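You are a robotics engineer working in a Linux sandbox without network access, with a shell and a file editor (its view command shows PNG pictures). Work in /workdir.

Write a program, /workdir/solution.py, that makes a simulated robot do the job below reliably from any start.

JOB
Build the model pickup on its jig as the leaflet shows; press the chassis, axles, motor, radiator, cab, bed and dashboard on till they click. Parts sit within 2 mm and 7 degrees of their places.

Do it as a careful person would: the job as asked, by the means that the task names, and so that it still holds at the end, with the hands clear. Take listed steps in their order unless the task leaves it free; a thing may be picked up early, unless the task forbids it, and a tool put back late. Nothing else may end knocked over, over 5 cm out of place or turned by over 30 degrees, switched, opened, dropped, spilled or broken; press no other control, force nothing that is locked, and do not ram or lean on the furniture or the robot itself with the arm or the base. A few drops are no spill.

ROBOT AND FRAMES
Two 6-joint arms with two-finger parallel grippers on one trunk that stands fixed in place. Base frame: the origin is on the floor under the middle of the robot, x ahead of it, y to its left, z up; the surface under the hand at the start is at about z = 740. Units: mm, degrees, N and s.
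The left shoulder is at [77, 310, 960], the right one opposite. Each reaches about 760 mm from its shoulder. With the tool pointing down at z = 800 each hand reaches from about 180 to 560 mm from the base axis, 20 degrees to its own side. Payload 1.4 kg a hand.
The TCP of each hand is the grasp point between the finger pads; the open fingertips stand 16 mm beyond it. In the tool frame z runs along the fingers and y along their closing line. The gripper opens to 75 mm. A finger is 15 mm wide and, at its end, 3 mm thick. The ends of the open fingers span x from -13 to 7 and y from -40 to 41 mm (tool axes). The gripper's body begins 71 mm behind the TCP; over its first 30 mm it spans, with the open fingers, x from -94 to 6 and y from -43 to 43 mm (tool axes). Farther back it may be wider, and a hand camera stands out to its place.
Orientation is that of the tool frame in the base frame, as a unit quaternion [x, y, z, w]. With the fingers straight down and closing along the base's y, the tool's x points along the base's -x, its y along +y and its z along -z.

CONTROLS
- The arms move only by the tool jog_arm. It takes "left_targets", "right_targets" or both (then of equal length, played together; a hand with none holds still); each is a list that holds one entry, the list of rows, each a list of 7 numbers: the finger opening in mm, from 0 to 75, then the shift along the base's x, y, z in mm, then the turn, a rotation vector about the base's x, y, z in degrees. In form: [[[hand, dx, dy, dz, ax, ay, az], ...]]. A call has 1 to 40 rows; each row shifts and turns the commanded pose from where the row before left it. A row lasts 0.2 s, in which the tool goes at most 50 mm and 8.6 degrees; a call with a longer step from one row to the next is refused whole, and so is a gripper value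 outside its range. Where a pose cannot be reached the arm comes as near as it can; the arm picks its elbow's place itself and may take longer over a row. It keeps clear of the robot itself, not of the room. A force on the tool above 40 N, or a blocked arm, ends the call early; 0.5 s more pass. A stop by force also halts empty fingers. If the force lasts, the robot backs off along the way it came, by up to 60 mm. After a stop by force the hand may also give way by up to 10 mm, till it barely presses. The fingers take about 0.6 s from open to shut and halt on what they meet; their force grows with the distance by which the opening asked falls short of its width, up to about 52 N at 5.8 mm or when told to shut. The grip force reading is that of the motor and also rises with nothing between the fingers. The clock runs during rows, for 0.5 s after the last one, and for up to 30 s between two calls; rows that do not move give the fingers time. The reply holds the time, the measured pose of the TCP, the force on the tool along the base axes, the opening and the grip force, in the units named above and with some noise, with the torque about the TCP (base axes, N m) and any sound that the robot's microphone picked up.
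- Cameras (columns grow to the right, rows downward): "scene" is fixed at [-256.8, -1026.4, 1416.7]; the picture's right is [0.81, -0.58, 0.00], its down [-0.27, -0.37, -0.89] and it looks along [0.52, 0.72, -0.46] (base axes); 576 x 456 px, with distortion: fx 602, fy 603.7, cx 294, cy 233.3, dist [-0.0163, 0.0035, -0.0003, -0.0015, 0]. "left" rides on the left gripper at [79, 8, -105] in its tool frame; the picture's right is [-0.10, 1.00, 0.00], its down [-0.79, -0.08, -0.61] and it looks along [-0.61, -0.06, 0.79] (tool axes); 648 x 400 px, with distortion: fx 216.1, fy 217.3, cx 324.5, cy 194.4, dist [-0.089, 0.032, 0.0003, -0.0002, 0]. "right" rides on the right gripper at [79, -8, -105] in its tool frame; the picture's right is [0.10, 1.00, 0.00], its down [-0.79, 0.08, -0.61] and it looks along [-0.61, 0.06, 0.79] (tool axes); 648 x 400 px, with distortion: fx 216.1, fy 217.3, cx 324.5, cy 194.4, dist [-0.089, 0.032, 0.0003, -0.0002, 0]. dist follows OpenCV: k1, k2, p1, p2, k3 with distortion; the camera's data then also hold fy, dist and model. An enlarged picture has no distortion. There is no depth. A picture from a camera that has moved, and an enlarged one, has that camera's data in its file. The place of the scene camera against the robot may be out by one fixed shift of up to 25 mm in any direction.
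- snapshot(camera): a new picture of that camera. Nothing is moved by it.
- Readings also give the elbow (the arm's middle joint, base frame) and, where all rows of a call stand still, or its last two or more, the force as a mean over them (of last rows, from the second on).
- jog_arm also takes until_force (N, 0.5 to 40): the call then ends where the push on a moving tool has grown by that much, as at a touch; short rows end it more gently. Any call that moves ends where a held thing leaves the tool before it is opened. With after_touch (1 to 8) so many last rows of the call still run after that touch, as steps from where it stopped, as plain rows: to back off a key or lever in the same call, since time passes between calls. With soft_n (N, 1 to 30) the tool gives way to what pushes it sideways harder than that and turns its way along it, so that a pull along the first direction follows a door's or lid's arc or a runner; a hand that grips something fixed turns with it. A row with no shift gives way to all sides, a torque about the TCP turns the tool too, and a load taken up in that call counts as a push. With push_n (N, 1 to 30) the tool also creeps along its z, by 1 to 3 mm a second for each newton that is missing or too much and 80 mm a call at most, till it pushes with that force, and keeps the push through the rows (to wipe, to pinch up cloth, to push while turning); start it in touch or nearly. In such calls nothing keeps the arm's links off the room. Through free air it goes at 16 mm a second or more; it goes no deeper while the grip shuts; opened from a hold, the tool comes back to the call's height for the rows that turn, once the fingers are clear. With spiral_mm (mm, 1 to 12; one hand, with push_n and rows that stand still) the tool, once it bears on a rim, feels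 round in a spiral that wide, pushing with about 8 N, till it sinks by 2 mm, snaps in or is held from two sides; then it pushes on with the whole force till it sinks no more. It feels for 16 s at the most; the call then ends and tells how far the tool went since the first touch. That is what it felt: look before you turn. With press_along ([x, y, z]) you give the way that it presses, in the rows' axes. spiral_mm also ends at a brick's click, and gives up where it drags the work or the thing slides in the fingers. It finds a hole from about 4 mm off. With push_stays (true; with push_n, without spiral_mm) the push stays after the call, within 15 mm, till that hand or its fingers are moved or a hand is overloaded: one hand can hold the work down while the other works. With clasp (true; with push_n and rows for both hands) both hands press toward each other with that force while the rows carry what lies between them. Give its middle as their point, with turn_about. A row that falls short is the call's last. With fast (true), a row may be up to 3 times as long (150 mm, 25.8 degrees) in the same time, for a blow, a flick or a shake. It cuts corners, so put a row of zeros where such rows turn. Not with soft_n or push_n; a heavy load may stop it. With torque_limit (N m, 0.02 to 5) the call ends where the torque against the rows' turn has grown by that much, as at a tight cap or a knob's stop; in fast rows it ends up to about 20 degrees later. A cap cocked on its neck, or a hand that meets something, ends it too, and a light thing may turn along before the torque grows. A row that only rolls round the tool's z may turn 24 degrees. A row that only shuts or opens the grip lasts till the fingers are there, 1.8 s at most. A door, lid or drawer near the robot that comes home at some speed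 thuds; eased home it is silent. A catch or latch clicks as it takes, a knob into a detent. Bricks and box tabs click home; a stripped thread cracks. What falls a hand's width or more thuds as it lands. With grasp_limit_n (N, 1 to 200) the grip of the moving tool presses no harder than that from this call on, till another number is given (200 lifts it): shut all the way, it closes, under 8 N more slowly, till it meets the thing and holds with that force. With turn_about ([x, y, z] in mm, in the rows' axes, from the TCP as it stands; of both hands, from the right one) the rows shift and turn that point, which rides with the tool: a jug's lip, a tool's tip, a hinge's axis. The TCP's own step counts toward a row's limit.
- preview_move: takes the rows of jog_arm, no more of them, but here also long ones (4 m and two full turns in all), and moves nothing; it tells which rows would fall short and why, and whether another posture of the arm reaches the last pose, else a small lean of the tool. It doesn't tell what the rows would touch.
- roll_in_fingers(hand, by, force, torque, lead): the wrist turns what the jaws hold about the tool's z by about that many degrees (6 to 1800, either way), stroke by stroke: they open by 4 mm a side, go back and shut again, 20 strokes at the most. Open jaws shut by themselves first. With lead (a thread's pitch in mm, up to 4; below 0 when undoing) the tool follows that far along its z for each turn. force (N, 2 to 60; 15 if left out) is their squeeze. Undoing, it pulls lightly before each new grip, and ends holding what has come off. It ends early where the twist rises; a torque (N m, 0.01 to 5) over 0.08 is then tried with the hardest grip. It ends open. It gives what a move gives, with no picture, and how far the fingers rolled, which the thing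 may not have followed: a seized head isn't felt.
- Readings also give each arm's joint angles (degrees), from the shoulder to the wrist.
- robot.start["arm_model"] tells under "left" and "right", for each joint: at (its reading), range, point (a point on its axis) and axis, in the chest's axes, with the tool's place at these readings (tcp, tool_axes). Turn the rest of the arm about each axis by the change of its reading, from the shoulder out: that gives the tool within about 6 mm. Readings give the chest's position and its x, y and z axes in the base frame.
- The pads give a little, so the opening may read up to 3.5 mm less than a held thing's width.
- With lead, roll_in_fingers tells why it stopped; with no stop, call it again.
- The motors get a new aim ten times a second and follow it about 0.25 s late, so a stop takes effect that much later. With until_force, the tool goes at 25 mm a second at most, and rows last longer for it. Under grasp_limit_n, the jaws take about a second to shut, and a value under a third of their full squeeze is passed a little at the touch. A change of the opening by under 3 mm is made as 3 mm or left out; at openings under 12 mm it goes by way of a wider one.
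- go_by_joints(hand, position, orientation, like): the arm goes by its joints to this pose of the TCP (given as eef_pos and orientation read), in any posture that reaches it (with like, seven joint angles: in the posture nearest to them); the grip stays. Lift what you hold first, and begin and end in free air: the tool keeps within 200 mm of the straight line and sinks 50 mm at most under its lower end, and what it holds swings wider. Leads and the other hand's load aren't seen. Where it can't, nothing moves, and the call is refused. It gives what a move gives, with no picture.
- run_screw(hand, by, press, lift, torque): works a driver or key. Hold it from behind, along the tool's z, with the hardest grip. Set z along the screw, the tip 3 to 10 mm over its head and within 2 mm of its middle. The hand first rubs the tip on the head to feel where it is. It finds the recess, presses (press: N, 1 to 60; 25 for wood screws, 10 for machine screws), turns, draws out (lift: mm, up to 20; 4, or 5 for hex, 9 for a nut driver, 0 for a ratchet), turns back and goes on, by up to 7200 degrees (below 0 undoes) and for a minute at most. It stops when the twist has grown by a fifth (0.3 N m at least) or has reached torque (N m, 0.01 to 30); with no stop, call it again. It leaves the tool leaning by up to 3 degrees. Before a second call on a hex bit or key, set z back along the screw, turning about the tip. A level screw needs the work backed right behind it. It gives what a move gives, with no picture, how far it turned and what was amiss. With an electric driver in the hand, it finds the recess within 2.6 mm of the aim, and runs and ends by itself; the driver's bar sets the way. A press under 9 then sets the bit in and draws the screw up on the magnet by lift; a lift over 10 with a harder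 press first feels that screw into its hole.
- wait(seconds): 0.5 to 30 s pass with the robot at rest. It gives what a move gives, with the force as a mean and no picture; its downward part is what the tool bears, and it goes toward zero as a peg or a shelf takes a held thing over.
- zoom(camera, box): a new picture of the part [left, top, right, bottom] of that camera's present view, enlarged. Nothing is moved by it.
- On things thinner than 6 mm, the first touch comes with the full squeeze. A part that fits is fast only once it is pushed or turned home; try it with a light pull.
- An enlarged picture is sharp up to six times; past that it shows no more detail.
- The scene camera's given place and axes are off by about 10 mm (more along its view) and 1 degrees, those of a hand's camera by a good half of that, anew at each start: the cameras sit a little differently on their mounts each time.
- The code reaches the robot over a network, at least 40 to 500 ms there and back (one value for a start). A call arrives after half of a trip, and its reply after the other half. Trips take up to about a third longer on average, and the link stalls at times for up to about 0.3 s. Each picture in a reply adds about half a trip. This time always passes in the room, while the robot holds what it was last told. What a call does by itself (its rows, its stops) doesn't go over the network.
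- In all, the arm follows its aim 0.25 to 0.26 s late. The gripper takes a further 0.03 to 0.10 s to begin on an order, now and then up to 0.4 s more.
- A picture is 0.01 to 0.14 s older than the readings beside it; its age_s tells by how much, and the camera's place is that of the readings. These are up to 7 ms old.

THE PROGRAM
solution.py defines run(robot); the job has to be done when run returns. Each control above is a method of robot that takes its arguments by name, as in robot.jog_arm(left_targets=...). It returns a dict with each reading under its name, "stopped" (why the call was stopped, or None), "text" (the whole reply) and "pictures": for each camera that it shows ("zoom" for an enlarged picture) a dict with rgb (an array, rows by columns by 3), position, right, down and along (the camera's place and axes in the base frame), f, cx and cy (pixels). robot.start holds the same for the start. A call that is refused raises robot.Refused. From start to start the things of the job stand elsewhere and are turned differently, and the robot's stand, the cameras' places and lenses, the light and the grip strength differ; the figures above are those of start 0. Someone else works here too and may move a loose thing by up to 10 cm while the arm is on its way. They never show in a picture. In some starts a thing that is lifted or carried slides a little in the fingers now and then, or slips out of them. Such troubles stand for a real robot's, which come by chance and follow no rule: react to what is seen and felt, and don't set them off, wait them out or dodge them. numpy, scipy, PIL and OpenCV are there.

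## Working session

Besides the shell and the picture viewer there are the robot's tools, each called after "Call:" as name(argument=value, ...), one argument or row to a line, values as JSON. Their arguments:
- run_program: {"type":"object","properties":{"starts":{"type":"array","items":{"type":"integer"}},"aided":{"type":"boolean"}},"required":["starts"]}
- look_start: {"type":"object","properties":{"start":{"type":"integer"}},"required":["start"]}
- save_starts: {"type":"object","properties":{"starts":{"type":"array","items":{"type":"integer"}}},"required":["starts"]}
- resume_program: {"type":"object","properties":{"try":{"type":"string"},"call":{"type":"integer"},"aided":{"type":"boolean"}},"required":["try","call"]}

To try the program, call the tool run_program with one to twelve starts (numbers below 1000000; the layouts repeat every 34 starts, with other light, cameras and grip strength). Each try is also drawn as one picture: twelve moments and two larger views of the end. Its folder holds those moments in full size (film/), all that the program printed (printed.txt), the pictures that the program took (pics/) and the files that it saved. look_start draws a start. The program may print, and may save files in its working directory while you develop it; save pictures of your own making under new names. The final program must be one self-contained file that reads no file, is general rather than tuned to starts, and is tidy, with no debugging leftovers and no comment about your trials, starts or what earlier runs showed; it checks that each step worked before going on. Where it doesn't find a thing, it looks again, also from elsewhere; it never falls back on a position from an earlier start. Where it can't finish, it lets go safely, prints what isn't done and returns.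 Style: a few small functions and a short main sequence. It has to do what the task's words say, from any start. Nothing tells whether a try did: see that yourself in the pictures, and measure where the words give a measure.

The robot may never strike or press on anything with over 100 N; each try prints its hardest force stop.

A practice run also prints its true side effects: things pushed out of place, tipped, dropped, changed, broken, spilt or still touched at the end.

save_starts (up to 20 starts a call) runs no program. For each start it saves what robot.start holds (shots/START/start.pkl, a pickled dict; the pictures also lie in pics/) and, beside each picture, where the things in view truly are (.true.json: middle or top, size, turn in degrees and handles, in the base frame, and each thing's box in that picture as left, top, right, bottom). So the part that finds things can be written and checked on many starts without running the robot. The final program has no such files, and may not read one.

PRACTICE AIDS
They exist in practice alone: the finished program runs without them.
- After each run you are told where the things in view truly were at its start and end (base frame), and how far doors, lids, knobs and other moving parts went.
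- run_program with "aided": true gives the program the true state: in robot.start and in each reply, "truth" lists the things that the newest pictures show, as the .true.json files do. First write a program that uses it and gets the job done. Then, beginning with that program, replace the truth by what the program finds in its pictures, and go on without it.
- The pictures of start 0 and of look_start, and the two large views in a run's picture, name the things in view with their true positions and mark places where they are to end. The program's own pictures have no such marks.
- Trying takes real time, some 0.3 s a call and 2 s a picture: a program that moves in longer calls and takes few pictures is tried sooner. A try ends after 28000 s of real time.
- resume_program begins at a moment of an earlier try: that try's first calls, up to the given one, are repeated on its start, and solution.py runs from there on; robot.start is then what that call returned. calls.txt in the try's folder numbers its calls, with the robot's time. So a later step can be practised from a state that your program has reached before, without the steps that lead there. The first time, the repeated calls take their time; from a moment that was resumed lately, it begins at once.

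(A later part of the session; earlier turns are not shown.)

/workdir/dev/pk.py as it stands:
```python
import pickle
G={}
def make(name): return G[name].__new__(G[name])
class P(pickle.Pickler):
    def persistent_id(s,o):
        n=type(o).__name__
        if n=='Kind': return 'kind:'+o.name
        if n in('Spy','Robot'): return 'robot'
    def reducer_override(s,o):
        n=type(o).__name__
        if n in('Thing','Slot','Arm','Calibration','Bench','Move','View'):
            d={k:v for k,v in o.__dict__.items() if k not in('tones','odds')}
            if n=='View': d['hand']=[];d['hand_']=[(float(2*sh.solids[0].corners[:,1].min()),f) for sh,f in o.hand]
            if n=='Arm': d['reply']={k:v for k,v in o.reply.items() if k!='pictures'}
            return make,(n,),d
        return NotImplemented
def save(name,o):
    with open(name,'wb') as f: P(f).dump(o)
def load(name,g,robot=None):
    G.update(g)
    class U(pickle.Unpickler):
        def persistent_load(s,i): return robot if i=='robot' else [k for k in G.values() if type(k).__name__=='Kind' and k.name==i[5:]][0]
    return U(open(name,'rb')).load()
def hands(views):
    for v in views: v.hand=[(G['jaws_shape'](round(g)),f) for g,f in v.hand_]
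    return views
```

View /workdir/runs/070_start61/film.png

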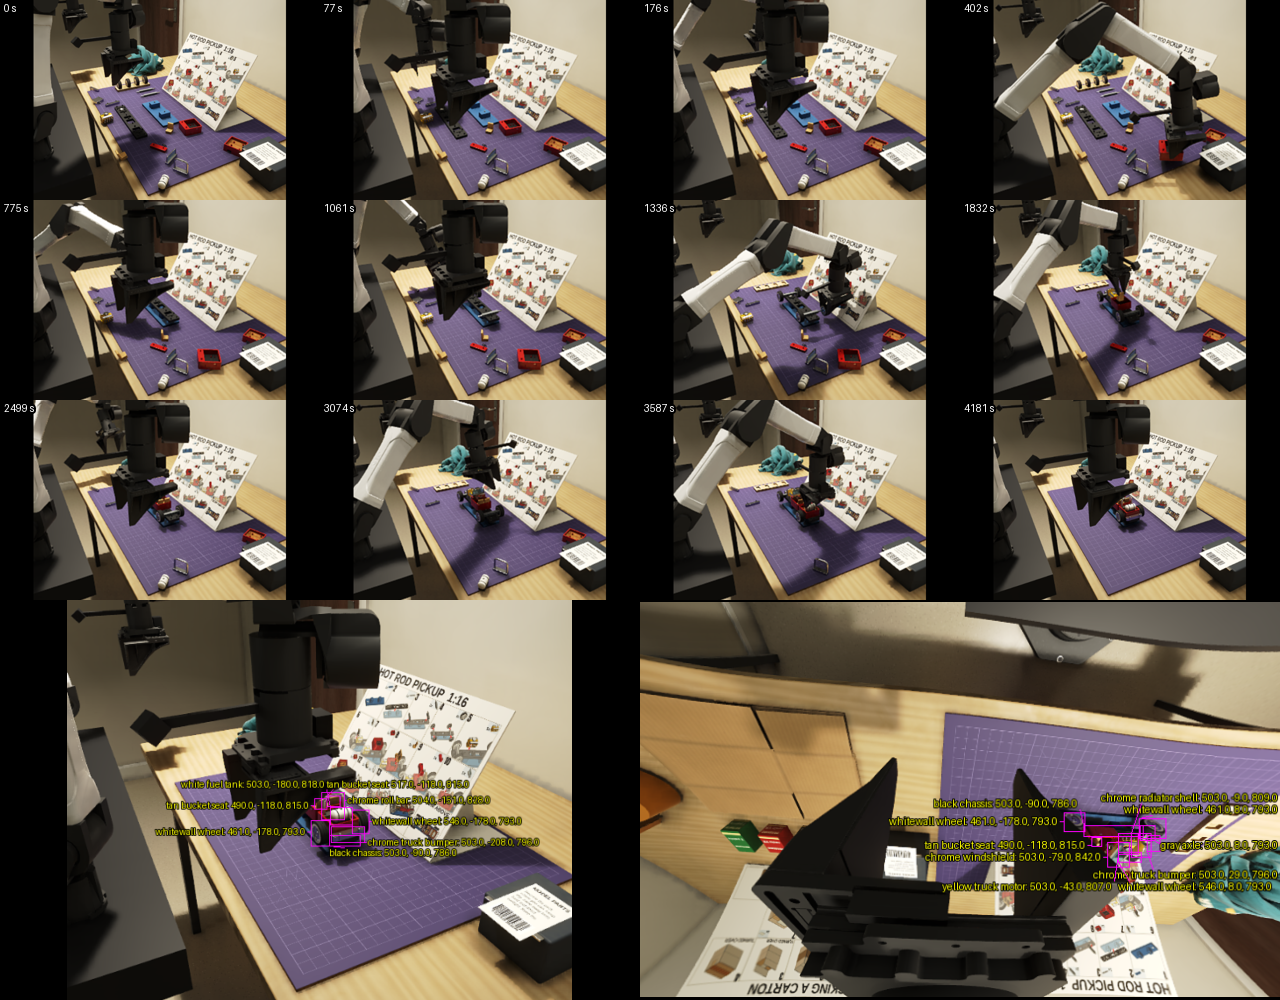

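```bash
cd /workdir; cat dev/end.py; grep -n "is to be seen" solution.py; grep -n "^def \|^class " solution.py | sed -n '1,400p' | awk -F'[ (:]' '{printf "%s:%s ", $1, $3}'; echo; ls runs/070_start61/pics | wc -l
```

```text
# offline: every part of the finished truck against its place, from the last pictures of a plain run; usage RUN:jigx:jigy ...
from post import *
for arg in sys.argv[1:]:
    run,jx,jy=arg.split(':');ns=sorted(int(os.path.basename(f).split('_')[0]) for f in glob.glob('/workdir/runs/%s/pics/*zoom.png'%run))
    V=load(run,float(jx),float(jy),ns[-21]-8);jig,slots=truck_at(pose((215.2,0,0))@spin(2,90))
    G=Group([(JIG.shape,pose())]+[(s.kind.shape,s.on_jig) for s in slots if s.kind is not WHEEL])
    jig.pose,_,q=fit(G,jig.pose,V,doubt(1,1,.05,.02,.02,.5),[(WHEEL.shape,s.place) for s in slots if s.kind is WHEEL]);out=[]
    for s in slots:
        if s.kind in(CAB,BED,DASHBOARD):
            f,c,p=fit(s.kind.shape,s.place,V,doubt(1,1,2.6,1.5,1.5,1.5),[(JIG.shape,jig.pose)]+[(o.kind.shape,o.place) for o in slots if o is not s]);d=step_to(s.place,f)
            out.append('%s %.1f mm %.1f deg q%.2f'%(s.kind.name,norm(d[:3]),norm(d[3:]),p))
    print(run,len(V),'views q%.2f |'%q,' | '.join(out),flush=True)
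2296:    raise Mishap(f"no {kind.name} is to be seen")
27:turn 32:turn_of 37:pose 44:spin 55:inv 60:apply 65:moved 72:step_to 78:unit 82:tool_down 95:shoulder 99:links 108:joints_for 127:joint_margin 137:View 186:sample 191:hues 197:mat_colour 204:is_purple 209:grid_points 226:on_mat_plane 232:lines_of_patch 245:grow_grid_fit 267:camera_from_grid 294:cells_off 314:Solid 361:Shape 447:box 451:prism 456:mirrored 461:rounded 467:cushion 474:ring 480:lathe 485:tube 492:arch 499:pegs 506:jig_shape 512:chassis_shape 523:axle_shape 528:wheel_shape 534:motor_shape 543:radiator_shape 552:cab_shape 561:seat_shape 566:dashboard_shape 572:windshield_shape 577:bed_shape 586:tank_shape 593:roll_bar_shape 598:bumper_shape 603:rack_shape 607:leaflet_shape 613:jaws_shape 622:hand_shape 637:Mishap 641:turning 646:Calibration 714:Arm 929:tones 934:unhidden 943:in_sight 949:Group 967:edge_profiles 996:gather_profiles 1000:stepped 1005:search_edges 1027:settle_edges 1045:fit 1051:doubt 1062:Kind 1122:Slot 1164:leaflet_steps 1187:Thing 1231:on_mat 1235:ground 1240:room_in 1247:room_below 1252:settled 1260:drop_of 1266:arm_balls 1273:room_at_shelf 1279:room_at_trunk 1285:room_from 1292:parked 1297:Bench 1429:worth_of_sight 1451:paint_odds 1462:edges_in 1473:clues 1488:Space 1559:spread_out 1566:pattern 1588:main_paint 1592:best_views 1610:paint_support 1623:askew 1629:distinct 1638:ways_to_lie 1656:examine 1667:clash 1676:choose 1689:find_things 1718:aspects 1733:Sight 1761:solid_cells 1771:tumbled_guesses 1811:find_leaflet 1819:get_bearings 1842:look_over 1856:find_clutter 1869:take_stock 1880:look_around 1896:pad_area 1904:grips_of 1920:lean_of 1924:lean_cost 1929:releases_of 1943:poses_around 1948:stand_between 1954:Stage 2002:Move 2016:cheapest_route 2037:checked_route 2044:free_spots 2059:on_the_mat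 2070:grip_costs_now 2081:way_up 2093:first_move 2100:plan 2113:cost_to_take 2120:plan_aside 2129:plan_push_in 2141:plan_put_back 2156:plan_skewed 2167:plan_press 2186:strokes_for 2196:plan_nudge 2220:close_up 2225:look_closely 2241:likeliest 2250:inspect 2273:check_suspects 2281:locate 2299:in_axes 2305:fit_here 2311:see_load 2331:fit_truck 2338:see_truck 2352:find_truck 2373:let_go 2383:grasp 2408:pick 2417:set_down 2436:Push 2491:proud 2498:seen_proud 2505:push_home 2519:push_on 2528:enter 2542:mount 2561:press_home 2579:push_in 2589:height_in 2608:put_back 2620:carry 2639:set_aside 2649:nudge 2663:dislodge 2669:gets_shut_in 2676:clear_site 2690:make_room 2707:is_home 2716:advance 2737:attempt 2746:fill 2752:fill_afresh 2759:review 2767:build 2780:run 
2398
```

```bash
cd /workdir; sed -n '1429,1487p;1559,1717p' solution.py
```

```text
def worth_of_sight(cameras, spots):
    """How well cameras see spots (steeply, from near by, and clear of the hand), and from which directions."""
    local, ways = apply(inv(cameras), spots), unit(cameras[:, None, :3, 3] - spots)
    x, y = np.moveaxis(local[..., :2] / np.maximum(local[..., 2:], 1), -1, 0)
    free = (abs(x) < 1.4) & (y > -0.85) & (y < np.where(abs(x) > 0.9, 0.8, -0.05))
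    return free * np.clip((ways[..., 2] - 0.4) / 0.35, 0, 1) * 300 / np.maximum(norm(local, axis=-1), 250), ways


# ---------------------------------------------------------------- finding things

# Mean and spread of log(red / green), log(blue / green) and log(green), each against the mat's.
PAINTS = np.array([(-0.11, -0.37, -0.7, 0.05, 0.10, 0.55), (-0.11, -0.40, 0.7, 0.05, 0.07, 0.30), (-0.09, -0.33, 0.2, 0.06, 0.16, 0.60),
                   (-0.12, -0.36, 0.4, 0.05, 0.09, 0.55), (1.00, -0.45, -0.7, 0.45, 0.28, 0.70), (0.12, -1.40, 0.0, 0.13, 0.45, 0.80),
                   (0.15, -0.85, 0.1, 0.09, 0.17, 0.65), (0.02, -0.65, 0.2, 0.10, 0.14, 0.80), (-0.5, -0.08, 0.2, 0.15, 0.11, 0.60),
                   (-0.23, -0.30, 0.1, 0.08, 0.13, 0.45)], np.float32)
MAT_TONES = np.array([(0, 0, 0, 0.035, 0.07, 0.25), (0.02, 0.06, -0.5, 0.04, 0.08, 0.3)], np.float32)
LIT_TABLE, ANY_TABLE = np.array([(-0.02, -0.62, 0.6, 0.05, 0.09, 0.3), (-0.02, -0.68, 0.6, 0.09, 0.08, 0.6)], np.float32)
EDGE_WAYS = np.r_[spin(2, np.arange(8) * 22.5)[:, :3, 0], [Z]]
CELL, LEVEL = 2, 3
RIMS = (-X, 0, 0), (Y, MAT_HALF_WIDTH, 0), (-Y, MAT_HALF_WIDTH, 0), (-X, TABLE_RIM, -MAT_THICKNESS)


def paint_odds(view, ways, pixels=..., paints=PAINTS, table=LIT_TABLE):
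    """For pixels that look along these ways, and each paint: how much more they look like that paint than like
    the bare bench (0 to 255); last, how much they look like the bare bench."""
    behind = view.camera[:3, 3] - ways * (view.camera[2, 3] / np.minimum(ways[..., 2:], -1e-3))
    seen = hues(cv2.GaussianBlur(view.rgb, (0, 0), 0.7)[pixels], view.mat)
    *paints, lit, shaded, wood = (np.exp(-0.5 * sum(((hue - mean) / spread) ** 2 for hue, mean, spread in zip(seen, row, row[3:])))
                                  for row in (*paints, *MAT_TONES, table))
    bare = 3 * ((lit + shaded) * on_mat(behind, 4) + wood * ~on_mat(behind, -4))
    return 255 * np.stack([paint / (paint + bare * (k != WOOD) + 0.05) for k, paint in enumerate(paints)] + [bare / (bare + 0.1)], -1)


def edges_in(view):
    """For each pixel of a straightened view: its ray, how clear an edge it lies on (0 to 1), and the direction across that."""
    rows, columns = np.indices(view.size[::-1], np.float32)
    rays = unit(np.dstack([(np.dstack([columns, rows]) - view.centre) / view.focal, 1 + 0 * rows])).astype(np.float32)
    dx, dy = (cv2.Sobel(tones(view), -1, *order, scale=1 / 8) for order in ((1, 0), (0, 1)))
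    xx, yy, xy = ((a * b).sum(2) for a, b in ((dx, dx), (dy, dy), (dx, dy)))
    strength = np.sqrt(xx + yy)
    strength = np.maximum(strength - 0.6 * cv2.blur(strength, (9, 9)) - 0.015, 0)
    return rays, strength / (strength + 0.04), np.arctan2(2 * xy, xx - yy) / 2


def clues(view):
    """The paints' odds and the strength of edges along each of the edge ways, as planes of a picture, all
    weighed by how well the pixels see the bench; last, that weight."""
    rays, strength, angle = edges_in(view)
    down = -rays @ view.camera[2, :3].astype(np.float32)
    weight = np.clip((down - 0.4) / 0.35, 0, 1) * down * np.float32(view.focal[0] / view.camera[2, 3])
    weight *= cv2.erode(view.shown, np.ones((7, 7)))
    across = unit(np.cross(rays, np.dstack([-np.sin(angle), np.cos(angle), 0 * angle])))
    ways = (EDGE_WAYS @ view.camera[:3, :3]).T.astype(np.float32)
    match = np.maximum(1 - (across @ ways) ** 2 / (0.16 * (1.02 - (rays @ ways) ** 2)), 0)
    width = 2 * round(1.2 * view.focal[0] / view.camera[2, 3]) + 1
    edges = cv2.dilate(match * 255 * strength[..., None], cv2.getStructuringElement(cv2.MORPH_ELLIPSE, (width, width)))
    return np.dstack([paint_odds(view, rays @ view.camera[:3, :3].T), edges, 1 + 0 * down]) * weight[..., None]


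def spread_out(rows, weights, count):
    """So many of the rows, drawn evenly by their weights."""
    sums = np.cumsum(weights, dtype=float)
    return rows[np.searchsorted(sums, (np.arange(count) + 0.5) / count * sums[-1])]


@lru_cache(None)
def pattern(kind, rest):
    """Marks (x, y, z, plane) for a thing at rest as seen from above: on its edges, on its skin, and beside it."""
    shape, frame = kind.shape, kind.rests[rest][0]
    ways = np.r_[[Z], (spin(2, np.arange(15, 360, 60)) @ spin(1, 30))[:, :3, 2]]
    eyes = apply(inv(frame), 1000 * ways)
    edges = np.vstack([shape.seen_edges(eye) for eye in eyes])
    along, places = edges[:, 4:7] @ frame[:3, :3].T, apply(frame, edges[:, :3])
    upright = abs(along[:, 2]) > 0.85
    way = np.where(upright, 8, np.degrees(np.arctan2(along[:, 1], along[:, 0])) / 22.5 % 8 * 0.999)
    weights = edges[:, 3] * np.where(upright, 0.5, abs(along[:, 2]) < 0.45) * (places[:, 2] < 48)
    on_edges = spread_out(np.c_[places, len(PAINTS) + 1 + way], weights, 80)
    skins = [shape.seen_paint(eye, frame[2, :3], 3) for eye in eyes]
    weights = np.concatenate([skin[:, 3:6] @ unit(eye) for skin, eye in zip(skins, eyes)]).clip(0)
    skin = np.vstack(skins)
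    places = apply(frame, skin[:, :3])
    on_skin = spread_out(np.c_[places, skin[:, 7]], weights * (places[:, 2] < 48), 50)
    beside = np.repeat(on_edges[:, :3], 8, 0) + 5 * np.tile(spin(2, np.arange(0, 360, 45))[:, :3, 0], (len(on_edges), 1))
    covered = np.mean([shape.hides(apply(inv(frame), beside - 100 * way), eye) for way, eye in zip(ways, eyes)], 0)
    paint = np.bincount(on_skin[:, 3].astype(int)).argmax()
    return on_edges, on_skin, spread_out(np.c_[beside, np.full(len(beside), paint)], (covered < 0.3) * (1 - covered), 40)


def main_paint(kind):
    return np.bincount(pattern(kind, 0)[1][:, 3].astype(int)).argmax()


def best_views(views, points, count):
    """The views that together show the points best: sharply, wholly and from different sides."""
    middle = points.mean(0)
    ways = np.array([view.camera[:3, 3] - middle for view in views]).reshape(-1, 3)
    worth = np.array([view.focal[0] * view.inside(view.pixels(points)).mean() ** 3 for view in views]) / norm(ways, axis=1)
    worth = np.sqrt(worth) * np.clip(unit(ways)[:, 2] - 0.2, 0.01, 0.5)
    checked, chosen = np.zeros(len(views), bool), []
    while len(chosen) < count and worth.max(initial=0) > 0.02:
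        k = worth.argmax()
        if checked[k]:
            chosen.append(views[k])
            worth *= 1 - np.exp(12 * (unit(ways) @ unit(ways[k]) - 1))
        else:
            worth[k] *= in_sight(views[k], points, ()).mean() ** 3
            checked[k] = True
    return chosen


def paint_support(shape, frame, views, around):
    """How well the pictures' colours agree with those of the shape, from 0 to 1."""
    total = np.array([0, 1e-6])
    for view in views:
        eye = apply(inv(frame), view.camera[:3, 3])
        skin = shape.seen_paint(eye, frame[2, :3], len(shape.skin) // 400 + 1)
        skin = skin[in_sight(view, apply(frame, skin[:, :3]), around)]
        points, weight = apply(frame, skin[:, :3]), (skin[:, 3:6] * unit(eye - skin[:, :3])).sum(1)
        odds = paint_odds(view, points - view.camera[:3, 3], tuple(np.rint(view.pixels(points)).astype(int).T[::-1]))
        total += weight @ odds[np.arange(len(skin)), skin[:, 7].astype(int)] / 255, weight.sum()
    return total[0] / total[1]


def askew(kind, frame):
    """Whether a pose is none in which a kind of thing lies flat on the bench."""
    step = step_to(settled(kind, frame), frame)
    return max(step[2], norm(step[3:])) > 5


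def distinct(kind, frames):
    """The poses without those that are much like an earlier one."""
    found = []
    for frame in frames:
        if all(norm(step_to(other @ kind.turns, frame) * np.repeat([1, 0.3], 3), axis=1).min() > 4 for other in found):
            found.append(frame)
    return found


def ways_to_lie(kind, frame):
    """A pose, and the same tipped over the mat's rim or the table's edge if it is near them; each with its doubt."""
    shape, found = kind.shape, []
    if askew(kind, frame):
        return [(frame, doubt(1.5, 1.5, 1.5, *[100 / shape.radius] * 3))]
    middle, corners = apply(frame, shape.middle), apply(frame, shape.outline)
    for outward, rim, height in RIMS:
        beyond = corners @ outward - rim
        if beyond.min() < 4 and middle @ outward - rim > -6:
            for tilt in (0, 11, 22):
                tipped = stepped(shape, frame, np.r_[0, 0, 0, tilt * np.cross(Z, outward)])
                lowest = (apply(tipped, shape.outline)[:, 2].min() + MAT_THICKNESS) if tilt and not height else 0
                found.append((moved(tipped, -lowest * Z), doubt(2.5, 2.5, 2.5, 5, 5, 6)))
    loose = np.clip(shape.radius / 25, 1.5, 6)
    spread = doubt(loose, loose, 2 if kind is WHEEL else 0.6, *np.minimum((1, 1, 5), np.array((50, 50, 200)) / shape.radius))
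    return found or [(frame, spread)]


def examine(kind, guess, views, around, count=4):
    """The thing that fits the views best near a guess, with the quality of its fit."""
    shape, fits = kind.shape, []
    points = Thing(kind, guess).samples
    views = best_views(views, points[points[:, 2] < 120], count)
    for start, spread in ways_to_lie(kind, guess) if views else ():
        frame, _, support = fit(shape, start, views, spread, around)
        fits.append(Thing(kind, frame, np.nan_to_num(support) + 0.3 * (paint_support(shape, frame, views, around) - 0.6)))
    return max(fits, key=lambda thing: thing.quality, default=Thing(kind, guess))


def clash(first, second):
    """Whether two things cannot both be there."""
    (low, high), (other_low, other_high) = first.heights, second.heights
    if {first.kind, second.kind} == {WHEEL, RACK} or low > other_high or other_low > high:
        return False
    shared = cv2.intersectConvexConvex(first.footprint, second.footprint)[0]
    return shared > 0.25 * min(cv2.contourArea(first.footprint), cv2.contourArea(second.footprint))


def choose(candidates, missing):
    """The candidates that together explain the pictures best, with no more of a kind than are missing."""
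    candidates = [thing for thing in candidates if thing.quality > FAIR]
    if not candidates:
        return []
    rows = [[thing.kind is kind for thing in candidates] for kind in missing]
    rows += [[thing in pair for thing in candidates] for pair in itertools.combinations(candidates, 2) if clash(*pair)]
    most = [*missing.values(), *[1] * (len(rows) - len(missing))]
    gains = np.array([thing.evidence for thing in candidates])
    taken = milp(-gains, integrality=1, bounds=(0, 1), constraints=(np.array(rows, float), 0, most)).x
    return [thing for thing, share in zip(candidates, taken) if share > 0.5]


def find_things(space, views, missing, known):
    """Finds things, so many of each kind as are missing, beside those that are known. Gives them, and as
    suspects the other candidates for which there is room, best first."""
    candidates, found = [], []
    for spare in (2, 5, 8):
        there = known + found
        for kind, count in missing.items():
            wanted = space.unexplained([thing for thing in there if (thing.kind, kind) != (RACK, WHEEL)]) if kind.grips else space.seen
            for _, guess in space.guesses(kind, wanted, count + spare):
                candidate = examine(kind, guess, views, [(thing.kind.shape, thing.pose) for thing in there])
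                if not any(clash(candidate, thing) for thing in known):
                    candidates.append(candidate)
        found = choose(candidates, missing)
        if sum(thing.quality > GOOD for thing in found) == sum(missing.values()):
            break
    suspects = []
    for candidate in sorted(candidates, key=lambda thing: -thing.quality):
        rivals = found + [suspect for suspect in suspects if suspect.kind is candidate.kind]
        if candidate.quality > 0.28 and not any(clash(candidate, thing) for thing in rivals):
            suspects.append(candidate)
    return found, suspects


# ---------------------------------------------------------------- finding a part that lies anyhow

EYE_WAYS = (spin(2, np.arange(90) * 137.5) @ spin(1, np.degrees(np.arccos(np.linspace(-0.99, 0.99, 90)))))[:, :3, 2]


@lru_cache(None)
```

```bash
cd /workdir; sed -n '1811,1895p;2220,2298p;2663,2789p' solution.py
```

```text
def find_leaflet(views):
    """The leaflet, which faces the robot, or None. Its foot tells little of how far to the side it stands."""
    space = Space(views, (100, -350), (500, 350))
    guesses = [guess for _, guess in space.guesses(LEAFLET, np.ones_like(space.seen), 30) if guess[0, 0] > 0.7][:2]
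    found = [examine(LEAFLET, guess @ pose(shift * Y), views, ()) for guess in guesses for shift in range(-60, 61, 20)]
    return max((thing for thing in found if thing.quality > FAIR), key=lambda thing: thing.quality, default=None)


def get_bearings(bench):
    """From high up, lets each arm learn from the mat's grid where it is, and finds the leaflet, which stands
    in the arms' way. Gives the pictures."""
    for arm in bench.arms:
        arm.through([joints_for(arm.side, parked(arm))])
        arm.anchor()
    for shift in ((0, 0, 0), (40, 30, 10), (-30, -40, 30), (-30, 60, 20)):
        views = []
        for arm in bench.arms:
            arm.forget()
            for place, yaw, lean, sideways in FIRST_LOOKS:
                tool = tool_down(np.add(place, shift) * (1, -arm.side, 1), yaw * arm.side, lean, sideways * arm.side)
                arm.through([joints_for(arm.side, tool)])
                views += [view for view in [arm.look()] if view.sure]
            arm.through([joints_for(arm.side, parked(arm))])
        right, left = (apply(arm.calibration.base, shoulder(arm.side)) - shoulder(arm.side) for arm in bench.arms)
        leaflet = all(len(arm.calibration.sights) > 2 for arm in bench.arms) and norm(right - left) < 15 and find_leaflet(views)
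        if leaflet:
            bench.things.append(leaflet)
            return views
    raise Mishap("the mat and the leaflet are not to be seen")


def look_over(bench, low, high, looks, views):
    """Adds so many pictures of a part of the bench with each arm that it concerns, each with two enlargements."""
    spots = np.array([(x, y, 10.0) for x in np.linspace(low[0] + 50, high[0] - 50, 5) for y in np.linspace(low[1] + 60, high[1] - 60, 9)])
    spots, views = spots[room_from(bench.all_of(LEAFLET), spots) > 0], list(views)
    for arm in bench.arms:
        own = spots[spots[:, 1] * arm.side < 50]
        tools = bench.vantages(arm, own[::len(own) // 12 + 1], 270) if len(own) else ()
        for _ in range(looks if len(tools) else 0):
            view = bench.go_and_look(arm, tools[room_below(hand_shape(OPEN).outline, tools) > 90], own, views)
            if view and view.sure:
                views += [view, *(arm.enlarge(view, view.size * [(left, 0), (left + 0.5, 0.5)]) for left in (0, 0.5))]
    return views


def find_clutter(views, things):
    """Points on whatever else stands on the table: no view sees the bare bench through it. It may overhang a little."""
    cells = np.moveaxis(np.mgrid[0:80:6, 0:500:4, -580:580:4], 0, -1)[..., [1, 2, 0]].astype(np.float32)
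    solid = np.ones(cells.shape[:3], bool) & (room_from(things, cells[0].reshape(-1, 3)).reshape(cells.shape[1:3]) > 12)
    for view in (view.straightened() for view in views if view.dist.any()):
        bare = paint_odds(view, edges_in(view)[0] @ view.camera[:3, :3].T, paints=(), table=ANY_TABLE)[..., 0] * view.shown
        bare = cv2.erode(bare.astype(np.uint8), np.ones((5, 5)), borderValue=0)
        solid &= sample(bare, view.pixels(cells).reshape(-1, cells.shape[2], 2)).reshape(solid.shape) < 190
    solid = ndimage.binary_opening(solid, np.ones((3, 3, 3)))
    solid = ndimage.binary_dilation(np.cumprod(solid, 0), np.ones((1, 3, 3)), 9, solid)
    return cells[solid & ~ndimage.binary_erosion(solid)].astype(float)


def take_stock(bench, views=()):
    """Looks over the whole bench and finds anew all things that are not yet on the jig."""
    views = look_over(bench, BENCH_LOW, BENCH_HIGH, 7, views)
    space = Space(views, BENCH_LOW, BENCH_HIGH)
    bench.things = [thing for thing in bench.things if not thing.loose or any(slot.part is thing for slot in bench.slots)]
    for kinds in ([JIG, RACK], PARTS):
        found, bench.suspects = find_things(space, views, bench.missing(kinds), bench.things)
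        bench.things += found
    bench.clutter = find_clutter(views, bench.things)


def look_around(bench, place):
    """Looks for missing parts about the place where one of them was last."""
    low, high = np.maximum(place[:2] - 180, BENCH_LOW).round(), np.minimum(place[:2] + 180, BENCH_HIGH).round()
    views = look_over(bench, low, high, 4, ())
    space = Space(views, low, high)
    found, suspects = find_things(space, views, bench.missing(PARTS), bench.things)
    bench.add(found)
    bench.suspects[:0] = suspects


# ---------------------------------------------------------------- planning grips

STAND_OFF, LIFT, REGRIP_COST = 35, 31, 12
SKEWS = pose(rotation=turn(np.vstack([angle * spin(1, range(0, 360, 45))[:, :3, 0] for angle in (17, 30)])))


def close_up(arm, view, shape, frame):
    """An enlarged picture of a shape, from where the view was just taken."""
    return arm.enlarge(view, view.pixels(apply(frame, shape.outline + 8 * unit(shape.outline - shape.middle))))


def look_closely(bench, thing, count, known=()):
    """Wide and enlarged pictures of a thing from so many new sides. They are taken by the nearer arm and
    from near by, unless too little of the thing shows from there."""
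    wide, close = [], []
    arms = sorted(bench.arms, key=lambda arm: norm(apply(arm.calibration.base, shoulder(arm.side)) - thing.middle))
    for least, arm, distance in itertools.product((0.35, 0), arms, (140, 200, 270)):
        tools = bench.vantages(arm, [thing.middle], distance + thing.kind.shape.radius) if len(wide) < count else ()
        for _ in range(count - len(wide) if len(tools) else 0):
            view = bench.go_and_look(arm, tools, thing.samples, [*known, *wide], bench.around(thing), least)
            if not view:
                break
            wide.append(view)
            close.append(close_up(arm, view, thing.kind.shape, thing.pose))
    return wide, close


def likeliest(bench, thing, guesses, views, count):
    """The fits of a thing near the guesses, best first. Those that would float or lie inside of others come to nothing."""
    found, points = [examine(thing.kind, guess, views, bench.around(thing), count) for guess in guesses], bench.points(thing)
    for one in found:
        sunk = max((np.mean(other.kind.shape.depth(apply(inv(other.pose), one.inner[::5]), 1) < 0) for other in bench.beside(thing)), default=0)
        one.quality -= (sunk > 0.1 or drop_of(one, points) > 6) + 0.04 * askew(one.kind, one.pose)
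    return sorted(found, key=lambda one: -one.evidence)


def inspect(bench, thing, count=2):
    """Makes sure how a thing lies, also if it has shifted or tumbled; tells whether it is there."""
    kind = thing.kind
    for _ in range(3):
        (wide, close), middle, reach = look_closely(bench, thing, count), thing.middle[:2].round(), 50 + round(kind.shape.radius)
        space = Space(wide + close, middle - reach, middle + reach)
        wanted = space.unexplained(bench.beside(thing)) & (norm(space.places - middle, axis=-1) < 40)
        guesses = [thing.pose] + [guess for _, guess in space.guesses(kind, wanted, 3)]
        guesses += [stepped(kind.shape, guess, np.r_[0, 0, 0, 180 * Z]) for guess in guesses if kind is not WHEEL]
        found = likeliest(bench, thing, guesses, wide + close, count)
        if wide and kind.grips and (found[0].quality < GOOD or any(move.part.kind is kind for move in bench.failed_moves[-1:])):
            wide, close = (some + more for some, more in zip((wide, close), look_closely(bench, thing, 2, wide)))
            guesses = distinct(kind, [one.pose for one in found])[:4]
            guesses += tumbled_guesses(kind, wide, thing.middle, bench.beside(thing), guesses)
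            found = likeliest(bench, thing, guesses, wide + close, 4)
        if found[0].quality < FAIR:
            return False
        shift, thing.pose, thing.quality = norm(found[0].middle - thing.middle), found[0].pose, found[0].quality
        if shift < 8:
            return True
    return False


def check_suspects(bench, kind):
    """While a part of a kind is missing, looks closely at the best suspects."""
    for suspect in [suspect for suspect in bench.suspects if suspect.kind is kind][:3]:
        if kind in bench.missing(PARTS):
            bench.suspects.remove(suspect)
            bench.add([suspect] if inspect(bench, suspect) else [])


def locate(bench, kind, near):
    """The thing of a kind, not yet built in, that lies nearest to a place. It has just been seen closely."""
    surveyed = False
    for _ in range(4):
        check_suspects(bench, kind)
        things = [thing for thing in bench.all_of(kind) if not thing.built_in]
        if things:
            thing = min(things, key=lambda thing: norm(thing.middle - near))
            if inspect(bench, thing, 2 if thing.loose else 4):
                return thing
            bench.things.remove(thing)
            look_around(bench, thing.middle)
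        elif not surveyed:
            take_stock(bench)
            surveyed = True
    raise Mishap(f"no {kind.name} is to be seen")


def dislodge(bench, part):
    """Gets a part that allows no proper grip where it lies into the open."""
    move = sum(move.skewed for move in bench.failed_moves[-2:]) < 2 and plan_skewed(bench, part)
    carry(bench, move) if move else nudge(bench, part)


def gets_shut_in(bench, part):
    """Whether the truck would shut a loose part in before it is its turn."""
    earlier = bench.model[:[slot.kind for slot in bench.slots].index(part.kind)]
    room = room_from(earlier, apply(part.pose, part.kind.shape.outline)).min()
    return room < 18 or room < 60 and cost_to_take(bench, part, earlier) > cost_to_take(bench, part, []) + 2


def clear_site(bench):
    """Sets aside the parts that the truck would shut in. After a mishap it goes over them again."""
    for _ in range(4):
        mishaps = []
        for kind in bench.missing(PARTS):
            with suppress(Mishap):
                check_suspects(bench, kind)
        for part in [thing for thing in bench.things if thing.loose]:
            if gets_shut_in(bench, part):
                attempt(set_aside, bench, part, mishaps)
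        if not mishaps:
            return


def make_room(bench, part, slot):
    """Sets aside a loose part that stands in the way of another, or of its slot; or else gets one of the two into the open."""
    def distance(other):
        return min(room_from([other], thing.samples).min() for thing in (part, Thing(part.kind, slot.place)))

    near = sorted((other for other in bench.things if other.loose and other is not part and distance(other) < 130), key=distance)
    needed = next((near[:k + 1] for k in range(len(near)) if plan(bench, part, slot, near[:k + 1])), [])
    if any(set_aside(bench, other) for other in reversed(needed)):
        return
    if not plan_aside(bench, part):
        dislodge(bench, part)
    elif needed:
        dislodge(bench, needed[-1])
    else:
        raise Mishap("the fingers find no way to put it in")


def is_home(bench, slot):
    """Whether the part in a slot is home. One that should click counts as home without that only if it is seen
    to be right down after three presses."""
    height = 0 if slot.clicked else height_in(bench, slot)
    home = slot.clicked or (height < 0.5 and slot.presses >= 3 if slot.clicks else height < slot.leeway)
    slot.part.pose, slot.part.built_in, slot.seen_proud = moved(slot.place, (0 if home else height) * slot.way), home, not home
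    return home


def advance(bench, slot):
    """Does the next thing that it takes to fill a slot; tells whether its part is home."""
    if bench.truck_lost:
        find_truck(bench)
    elif slot.part is None:
        part = locate(bench, slot.kind, slot.place[:3, 3])
        move = plan(bench, part, slot)
        if move:
            carry(bench, move, slot if move.last else None)
        else:
            make_room(bench, part, slot)
    elif not slot.seen_proud:
        return is_home(bench, slot)
    elif slot.presses < 4:
        slot.seen_proud, slot.presses = False, slot.presses + 1
        (press_home if slot.from_above else push_in)(bench, slot)
    else:
        slot.part, slot.seen_proud, slot.presses = None, False, 0
    return False


def attempt(step, bench, subject, mishaps):
    """Takes a step with a part or a slot; a mishap is told of and added to the list."""
    try:
        return step(bench, subject)
    except Mishap as mishap:
        print(f"{subject.kind.name}: {mishap}")
        mishaps.append(str(mishap))


def fill(bench, slot):
    """Gets a part home in a slot, coping with what goes wrong unless it does so again and again; tells whether it is home."""
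    mishaps = []
    return any(attempt(advance, bench, slot, mishaps) for _ in range(25) if max(map(mishaps.count, mishaps), default=0) < 4)


def fill_afresh(bench, slot):
    """The same after a new look over the bench, on which something may have been moved unseen."""
    with suppress(Mishap):
        take_stock(bench)
    return fill(bench, slot)


def review(bench):
    """Looks at all the parts again and mends what has come loose, till nothing has; gives the slots that are amiss."""
    for rounds_left in (3, 2, 1, 0):
        amiss = [slot for slot in bench.slots if not (slot.part and attempt(is_home, bench, slot, []))]
        if not amiss or not rounds_left or not all(fill(bench, slot) for slot in amiss):
            return amiss


def build(bench):
    """Builds the pickup; gives the slots that are not filled."""
    take_stock(bench, get_bearings(bench))
    jig = locate(bench, JIG, 0)
    jig.pose = settled(JIG, jig.pose)
    bench.slots = leaflet_steps(jig)
    clear_site(bench)
    for k, slot in enumerate(bench.slots):
        if not (fill(bench, slot) or fill_afresh(bench, slot)):
            return bench.slots[k:]
    return review(bench)


def run(robot):
    bench = Bench([Arm(robot, "right"), Arm(robot, "left")])
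    try:
        undone = ", ".join(slot.kind.name for slot in build(bench))
        print(f"Not built in: {undone}." if undone else "The pickup is built.")
    except Mishap as mishap:
        print(f"The pickup is not built: {mishap}.")
    for arm in bench.arms:
        with suppress(Mishap):
            bench.park(arm)
```

```bash
cd /workdir; python - <<'E'
import re
L=[l.split() for l in open('runs/070_start61/calls.txt')]
L=[l for l in L if len(l)>=4 and l[0].isdigit()]
prev=0
for l in L:
    t=float(l[1])
    if t-prev>22: print(l[0],l[1],l[3],'gap',round(t-prev),end=' | ')
    prev=t
print()
E
cat dev/post.py; cat dev/h.py | head -60; ls dev; grep -n "BENCH_LOW, BENCH_HIGH =\|^GOOD\|^FAIR\|FAIR, \|MAT_HALF_WIDTH.* = " solution.py
```

```text
165 263.8 jog_arm gap 34 | 720 1204.8 jog_arm gap 31 | 1475 2405.7 jog_arm gap 25 | 1578 2571.4 jog_arm gap 25 | 1663 2706.1 jog_arm gap 25 | 1764 2869.7 jog_arm gap 24 | 1863 3022.2 jog_arm gap 26 | 1966 3191.1 jog_arm gap 30 | 2069 3355.3 jog_arm gap 27 | 2086 3401.3 jog_arm gap 25 | 
# offline: camera poses of the last pictures of a plain run; usage RUN jigx jigy first
import sys,json,glob,os,pickle
sys.path.insert(0,'/workdir');sys.path.insert(0,'/workdir/dev')
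from lib import *
from PIL import Image
np.set_printoptions(precision=2,suppress=True,linewidth=200)
def pic(f):
    d=json.load(open(f[:-4]+'.json'));d['rgb']=np.array(Image.open(f).convert('RGB'));return d
def truck_at(frame):
    jig=Thing(JIG,frame);slots=leaflet_steps(jig);return jig,slots
def load(run,jx,jy,first):
    off=np.array([215.2-jx,-jy,-746]);files=sorted(glob.glob('/workdir/runs/%s/pics/*.png'%run),key=lambda f:int(os.path.basename(f).split('_')[0]))
    jig,slots=truck_at(pose((215.2,0,0))@spin(2,90));G=Group([(JIG.shape,pose())]+[(s.kind.shape,s.on_jig) for s in slots])
    out=[];wide=None;mat=None
    for f in files:
        n=int(os.path.basename(f).split('_')[0])
        if n<first or 'scene' in f: continue
        if 'zoom' not in f: wide=[f,None];continue
        if not wide: continue
        if wide[1] is None:
            p=pic(wide[0]);cam=pose(np.array(p['position'])+off,Rotation.from_matrix(np.array([p['right'],p['down'],p['along']]).T).as_matrix())
            v=View(p,cam);v.mat=mat=mat_colour(v.rgb,mat);r=camera_from_grid(v,(20,5))
            if r is None: print(n,'no grid');wide=None;continue
            best=[]
            for dx in(-20,0,20):
                for dy in(-20,0,20):
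                    v.camera=moved(r[0],np.array([dx,dy,0.]));best.append((np.nan_to_num(settle_edges(G,jig.pose,[v],jig.pose,doubt(.5,.5,.1,.1,.1,.1),())[2]),dx,dy))
            q,dx,dy=max(best);v.camera=moved(r[0],np.array([dx,dy,0.]));wide[1]=v;v.spread=r[1]
        z=View(pic(f),wide[1].camera);z.n=n;z.mat=mat;z.spread=wide[1].spread;out.append(z)
    return out
if __name__=='__main__':
    V=load(sys.argv[1],*map(float,sys.argv[2:4]),int(sys.argv[4]));pickle.dump(V,open('/tmp/post_%s.pkl'%sys.argv[1],'wb'))
    jig,slots=truck_at(pose((215.2,0,0))@spin(2,90));W=[s for s in slots if s.kind is WHEEL];rest=[s for s in slots if s.kind is not WHEEL]
    G=Group([(JIG.shape,pose())]+[(s.kind.shape,s.on_jig) for s in rest]);wh=[(WHEEL.shape,s.place) for s in W]
    fr,_,q=fit(G,jig.pose,V,doubt(1,1,.05,.02,.02,.5),wh);print('truck',fr[:3,3],turn_of(fr),q);jig.pose=fr
    ar=[(JIG.shape,fr)]+[(s.kind.shape,s.place) for s in rest]
    for k,s in enumerate(W):
        f,c,q=fit(WHEEL.shape,s.place,V,doubt(2.6,.6,.6,1.5,1.5,1.5),ar+[w for j,w in enumerate(wh) if j!=k]);print('wheel',k,s.place[:3,3],'all views proud %.2f'%((f[:3,3]-s.place[:3,3])@s.way),step_to(s.place,f),'q%.2f'%q)
        for v in V:
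            if v.inside(v.pixels(apply(s.place,WHEEL.shape.outline))).mean()>.6:
                f,c,q=fit(WHEEL.shape,s.place,[v],doubt(2.6,.6,.6,1.5,1.5,1.5),ar+[w for j,w in enumerate(wh) if j!=k])
                t=fit(G,fr,[v],doubt(1,1,.05,.02,.02,.5),wh)
                print('   ',v.n,'proud %.2f sd %.2f q%.2f'%((f[:3,3]-s.place[:3,3])@s.way,np.sqrt(c[0,0]),q),step_to(s.place,f),'truck here %.2f q%.2f'%(((t[0]@s.on_jig)[:3,3]-s.place[:3,3])@s.way,t[2]),'sight.way %.2f'%(unit(v.camera[:3,3]-s.place[:3,3])@s.way),'cam sd',np.sqrt(np.diag(v.spread))[:3])
import sys,time,json,traceback,os
sys.path.insert(0,'/workdir/dev')
import pk
np.set_printoptions(precision=1,suppress=True,linewidth=250)
ARG=json.load(open('/workdir/dev/arg.json'));ARG.update(ARG.get(os.getcwd().split('start')[-1],{}))
def LOG(*a):
    with open('log.txt','a') as f: print(*a,file=f)
def odd(r): return [l for l in r['text'].splitlines() if not l.startswith(('left_','right_','clock','chest','left joints','right joints','stops so far'))]
class Spy:
    def __init__(s,robot): s.r=robot;s.start=robot.start;s.Refused=robot.Refused;s.n=0;s.clock=0
    def __getattr__(s,k):
        f=getattr(s.r,k)
        def g(*a,**kw):
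            s.n+=1
            try: r=f(*a,**kw)
            except s.Refused as e: LOG('  !! refused',s.n,k,str(e)[:200]);raise
            s.clock=r.get('clock',s.clock)
            o=[l for l in odd(r) if k not in('snapshot','zoom') or 'heard' in l]
            if o and o!=['heard: snap']: LOG('  !!',s.n,k,sys._getframe(4).f_code.co_name,' | '.join(o)[:330])
            return r
        return g
def overlay(view,things,gamma=0.75,col=(0,255,0)):
    im=(255*(view.rgb[...,::-1]/255)**gamma).astype(np.uint8).copy()
    for k,(shape,frame) in enumerate(things):
        e=shape.seen_edges(apply(inv(frame),view.camera[:3,3]));P=apply(frame,e[:,:3])
        ok=in_sight(view,P,[t for j,t in enumerate(things) if j!=k]);T=e[:,4:7]@frame[:3,:3].T*e[:,3:4]*0.22
        for a,b in zip(view.pixels(P-T)[ok],view.pixels(P+T)[ok]):
            cv2.line(im,tuple((a*16).round().astype(int).tolist()),tuple((b*16).round().astype(int).tolist()),col,1,cv2.LINE_AA,4)
    return np.ascontiguousarray(im[::-1,::-1])
SHOTS=[0]
def show(tag,views,things,text='',keep=None):
    os.makedirs('o',exist_ok=True);name='%03d_%s'%(SHOTS[0],tag.replace(' ','_'));SHOTS[0]+=1
    for k,view in enumerate(views):
        im=overlay(view,things)
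        for c,w in(((0,0,0),3),((0,255,255),1)): cv2.putText(im,name+' '+text,(3,14),0,.5,c,w)
        cv2.imwrite('o/%s_%d.jpg'%(name,k),im)
    pk.save('o/'+name+'.pkl',(views,[f for _,f in things],keep));return SHOTS[0]-1
def kind_of(shape): return ([k for k in [JIG,RACK,LEAFLET]+PARTS if k.shape is shape]+[JIG])[0]
def describe(T): return '%d/%d'%(round(np.degrees(np.arctan2(-T[1,0],-T[0,0]))),round(np.degrees(np.arccos(-T[2,2].clip(-1,1)))))
def wrap(name,owner=None):
    def deco(f):
        old=getattr(owner,name) if owner else globals()[name]
        def new(*a,**k): return f(old,*a,**k)
        setattr(owner,name,new) if owner else globals().__setitem__(name,new)
    return deco
LAST={}
def caller(skip=('new','_','fit_here','seen_proud','fit_truck','<genexpr>','<listcomp>')):
    f=sys._getframe(1)
    while f.f_code.co_name in skip: f=f.f_back
    return f.f_code.co_name
@wrap('fit')
def _(old,shape,guess,views,spread,around=()):
    r=old(shape,guess,views,spread,around);who=caller()
    if who=='see_load' and spread[:3,:3].trace()>30 and not (r[2]>LAST['q']+.08 and LAST['q']<.55): return r
    LAST['q']=r[2]
    if who!='examine':
        d=step_to(guess@pose(shape.middle),r[0]@pose(shape.middle));t='q%.2f %s'%(r[2],d.round(1))+(' at slot %s'%step_to(LAST['slot'].place,r[0]@LAST['slot'].on_jig)[:2] if who=='see_truck' else '')
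        n=show(who+'_'+kind_of(shape).name,views,[(shape,r[0])],t,(guess,spread,[(kind_of(s),f) for s,f in around]));LOG('    fit',n,who,t,'' if views[0].sure else 'UNSURE')
    return r
@wrap('look_closely')
__pycache__
a.txt
an1.py
an2.py
an3.py
arg.json
at.py
b.txt
b1.py
b2.py
b3.py
base.py
bear.py
cal2.py
cal3.py
cal4.py
calclose.py
calfit.py
cam.py
cast.py
casttest.py
clut.py
common.py
det.py
det2.py
draw.py
eased.py
ed.py
edge.py
end.py
fitall.py
flip.py
fr.py
fr2.py
fr3.py
fr4.py
fw.py
gr.py
grid.py
h.py
hand.py
hand2.py
insp.py
inv.py
inv0.png
inv10.png
inv15.png
inv18.png
inv3.png
inv4.png
inv5.png
inv6.png
inv7.png
inv8.png
layouts.py
leaf.py
map.py
moved.py
names.py
near.py
nudge.py
ov.py
pall.py
parts.txt
pk.py
pl.py
plan.out
plan.py
plan2.py
plan3.py
pose_axle.pkl
pose_bed.pkl
pose_bumper.pkl
pose_cab.pkl
pose_chassis.pkl
pose_dashboard.pkl
pose_jig.pkl
pose_motor.pkl
pose_rack.pkl
pose_radiator.pkl
pose_roll_bar.pkl
pose_seat.pkl
pose_tank.pkl
pose_wheel.pkl
pose_windshield.pkl
poses.pkl
post.py
probe.py
probe2.py
pw.py
rect.py
refind.py
seatfit.py
sets.py
shelf.py
show.py
shut.py
sim.py
skew.py
slips.py
st.py
stale.py
sum.sh
tum.py
tune.py
unused.py
v.py
vant.py
w.py
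w0.png
w4.png
w7.png
w8.png
ways.py
wh.py
why.py
wp.py
x1.py
x10.py
x11.py
x12.py
x13.py
x14.py
x2.py
x20.py
x3.py
x4.py
x5.py
x6.py
x7.py
x8.py
x9.py
134:MAT_DEPTH, MAT_HALF_WIDTH, MAT_THICKNESS, MAT_HEIGHT, GRID, TABLE_RIM = 540, 360, 6, 746, 20, 28
925:GOOD, FAIR, POOR = 0.58, 0.45, 0.4
1808:BENCH_LOW, BENCH_HIGH = np.array([-50, -460]), np.array([430, 440])
```

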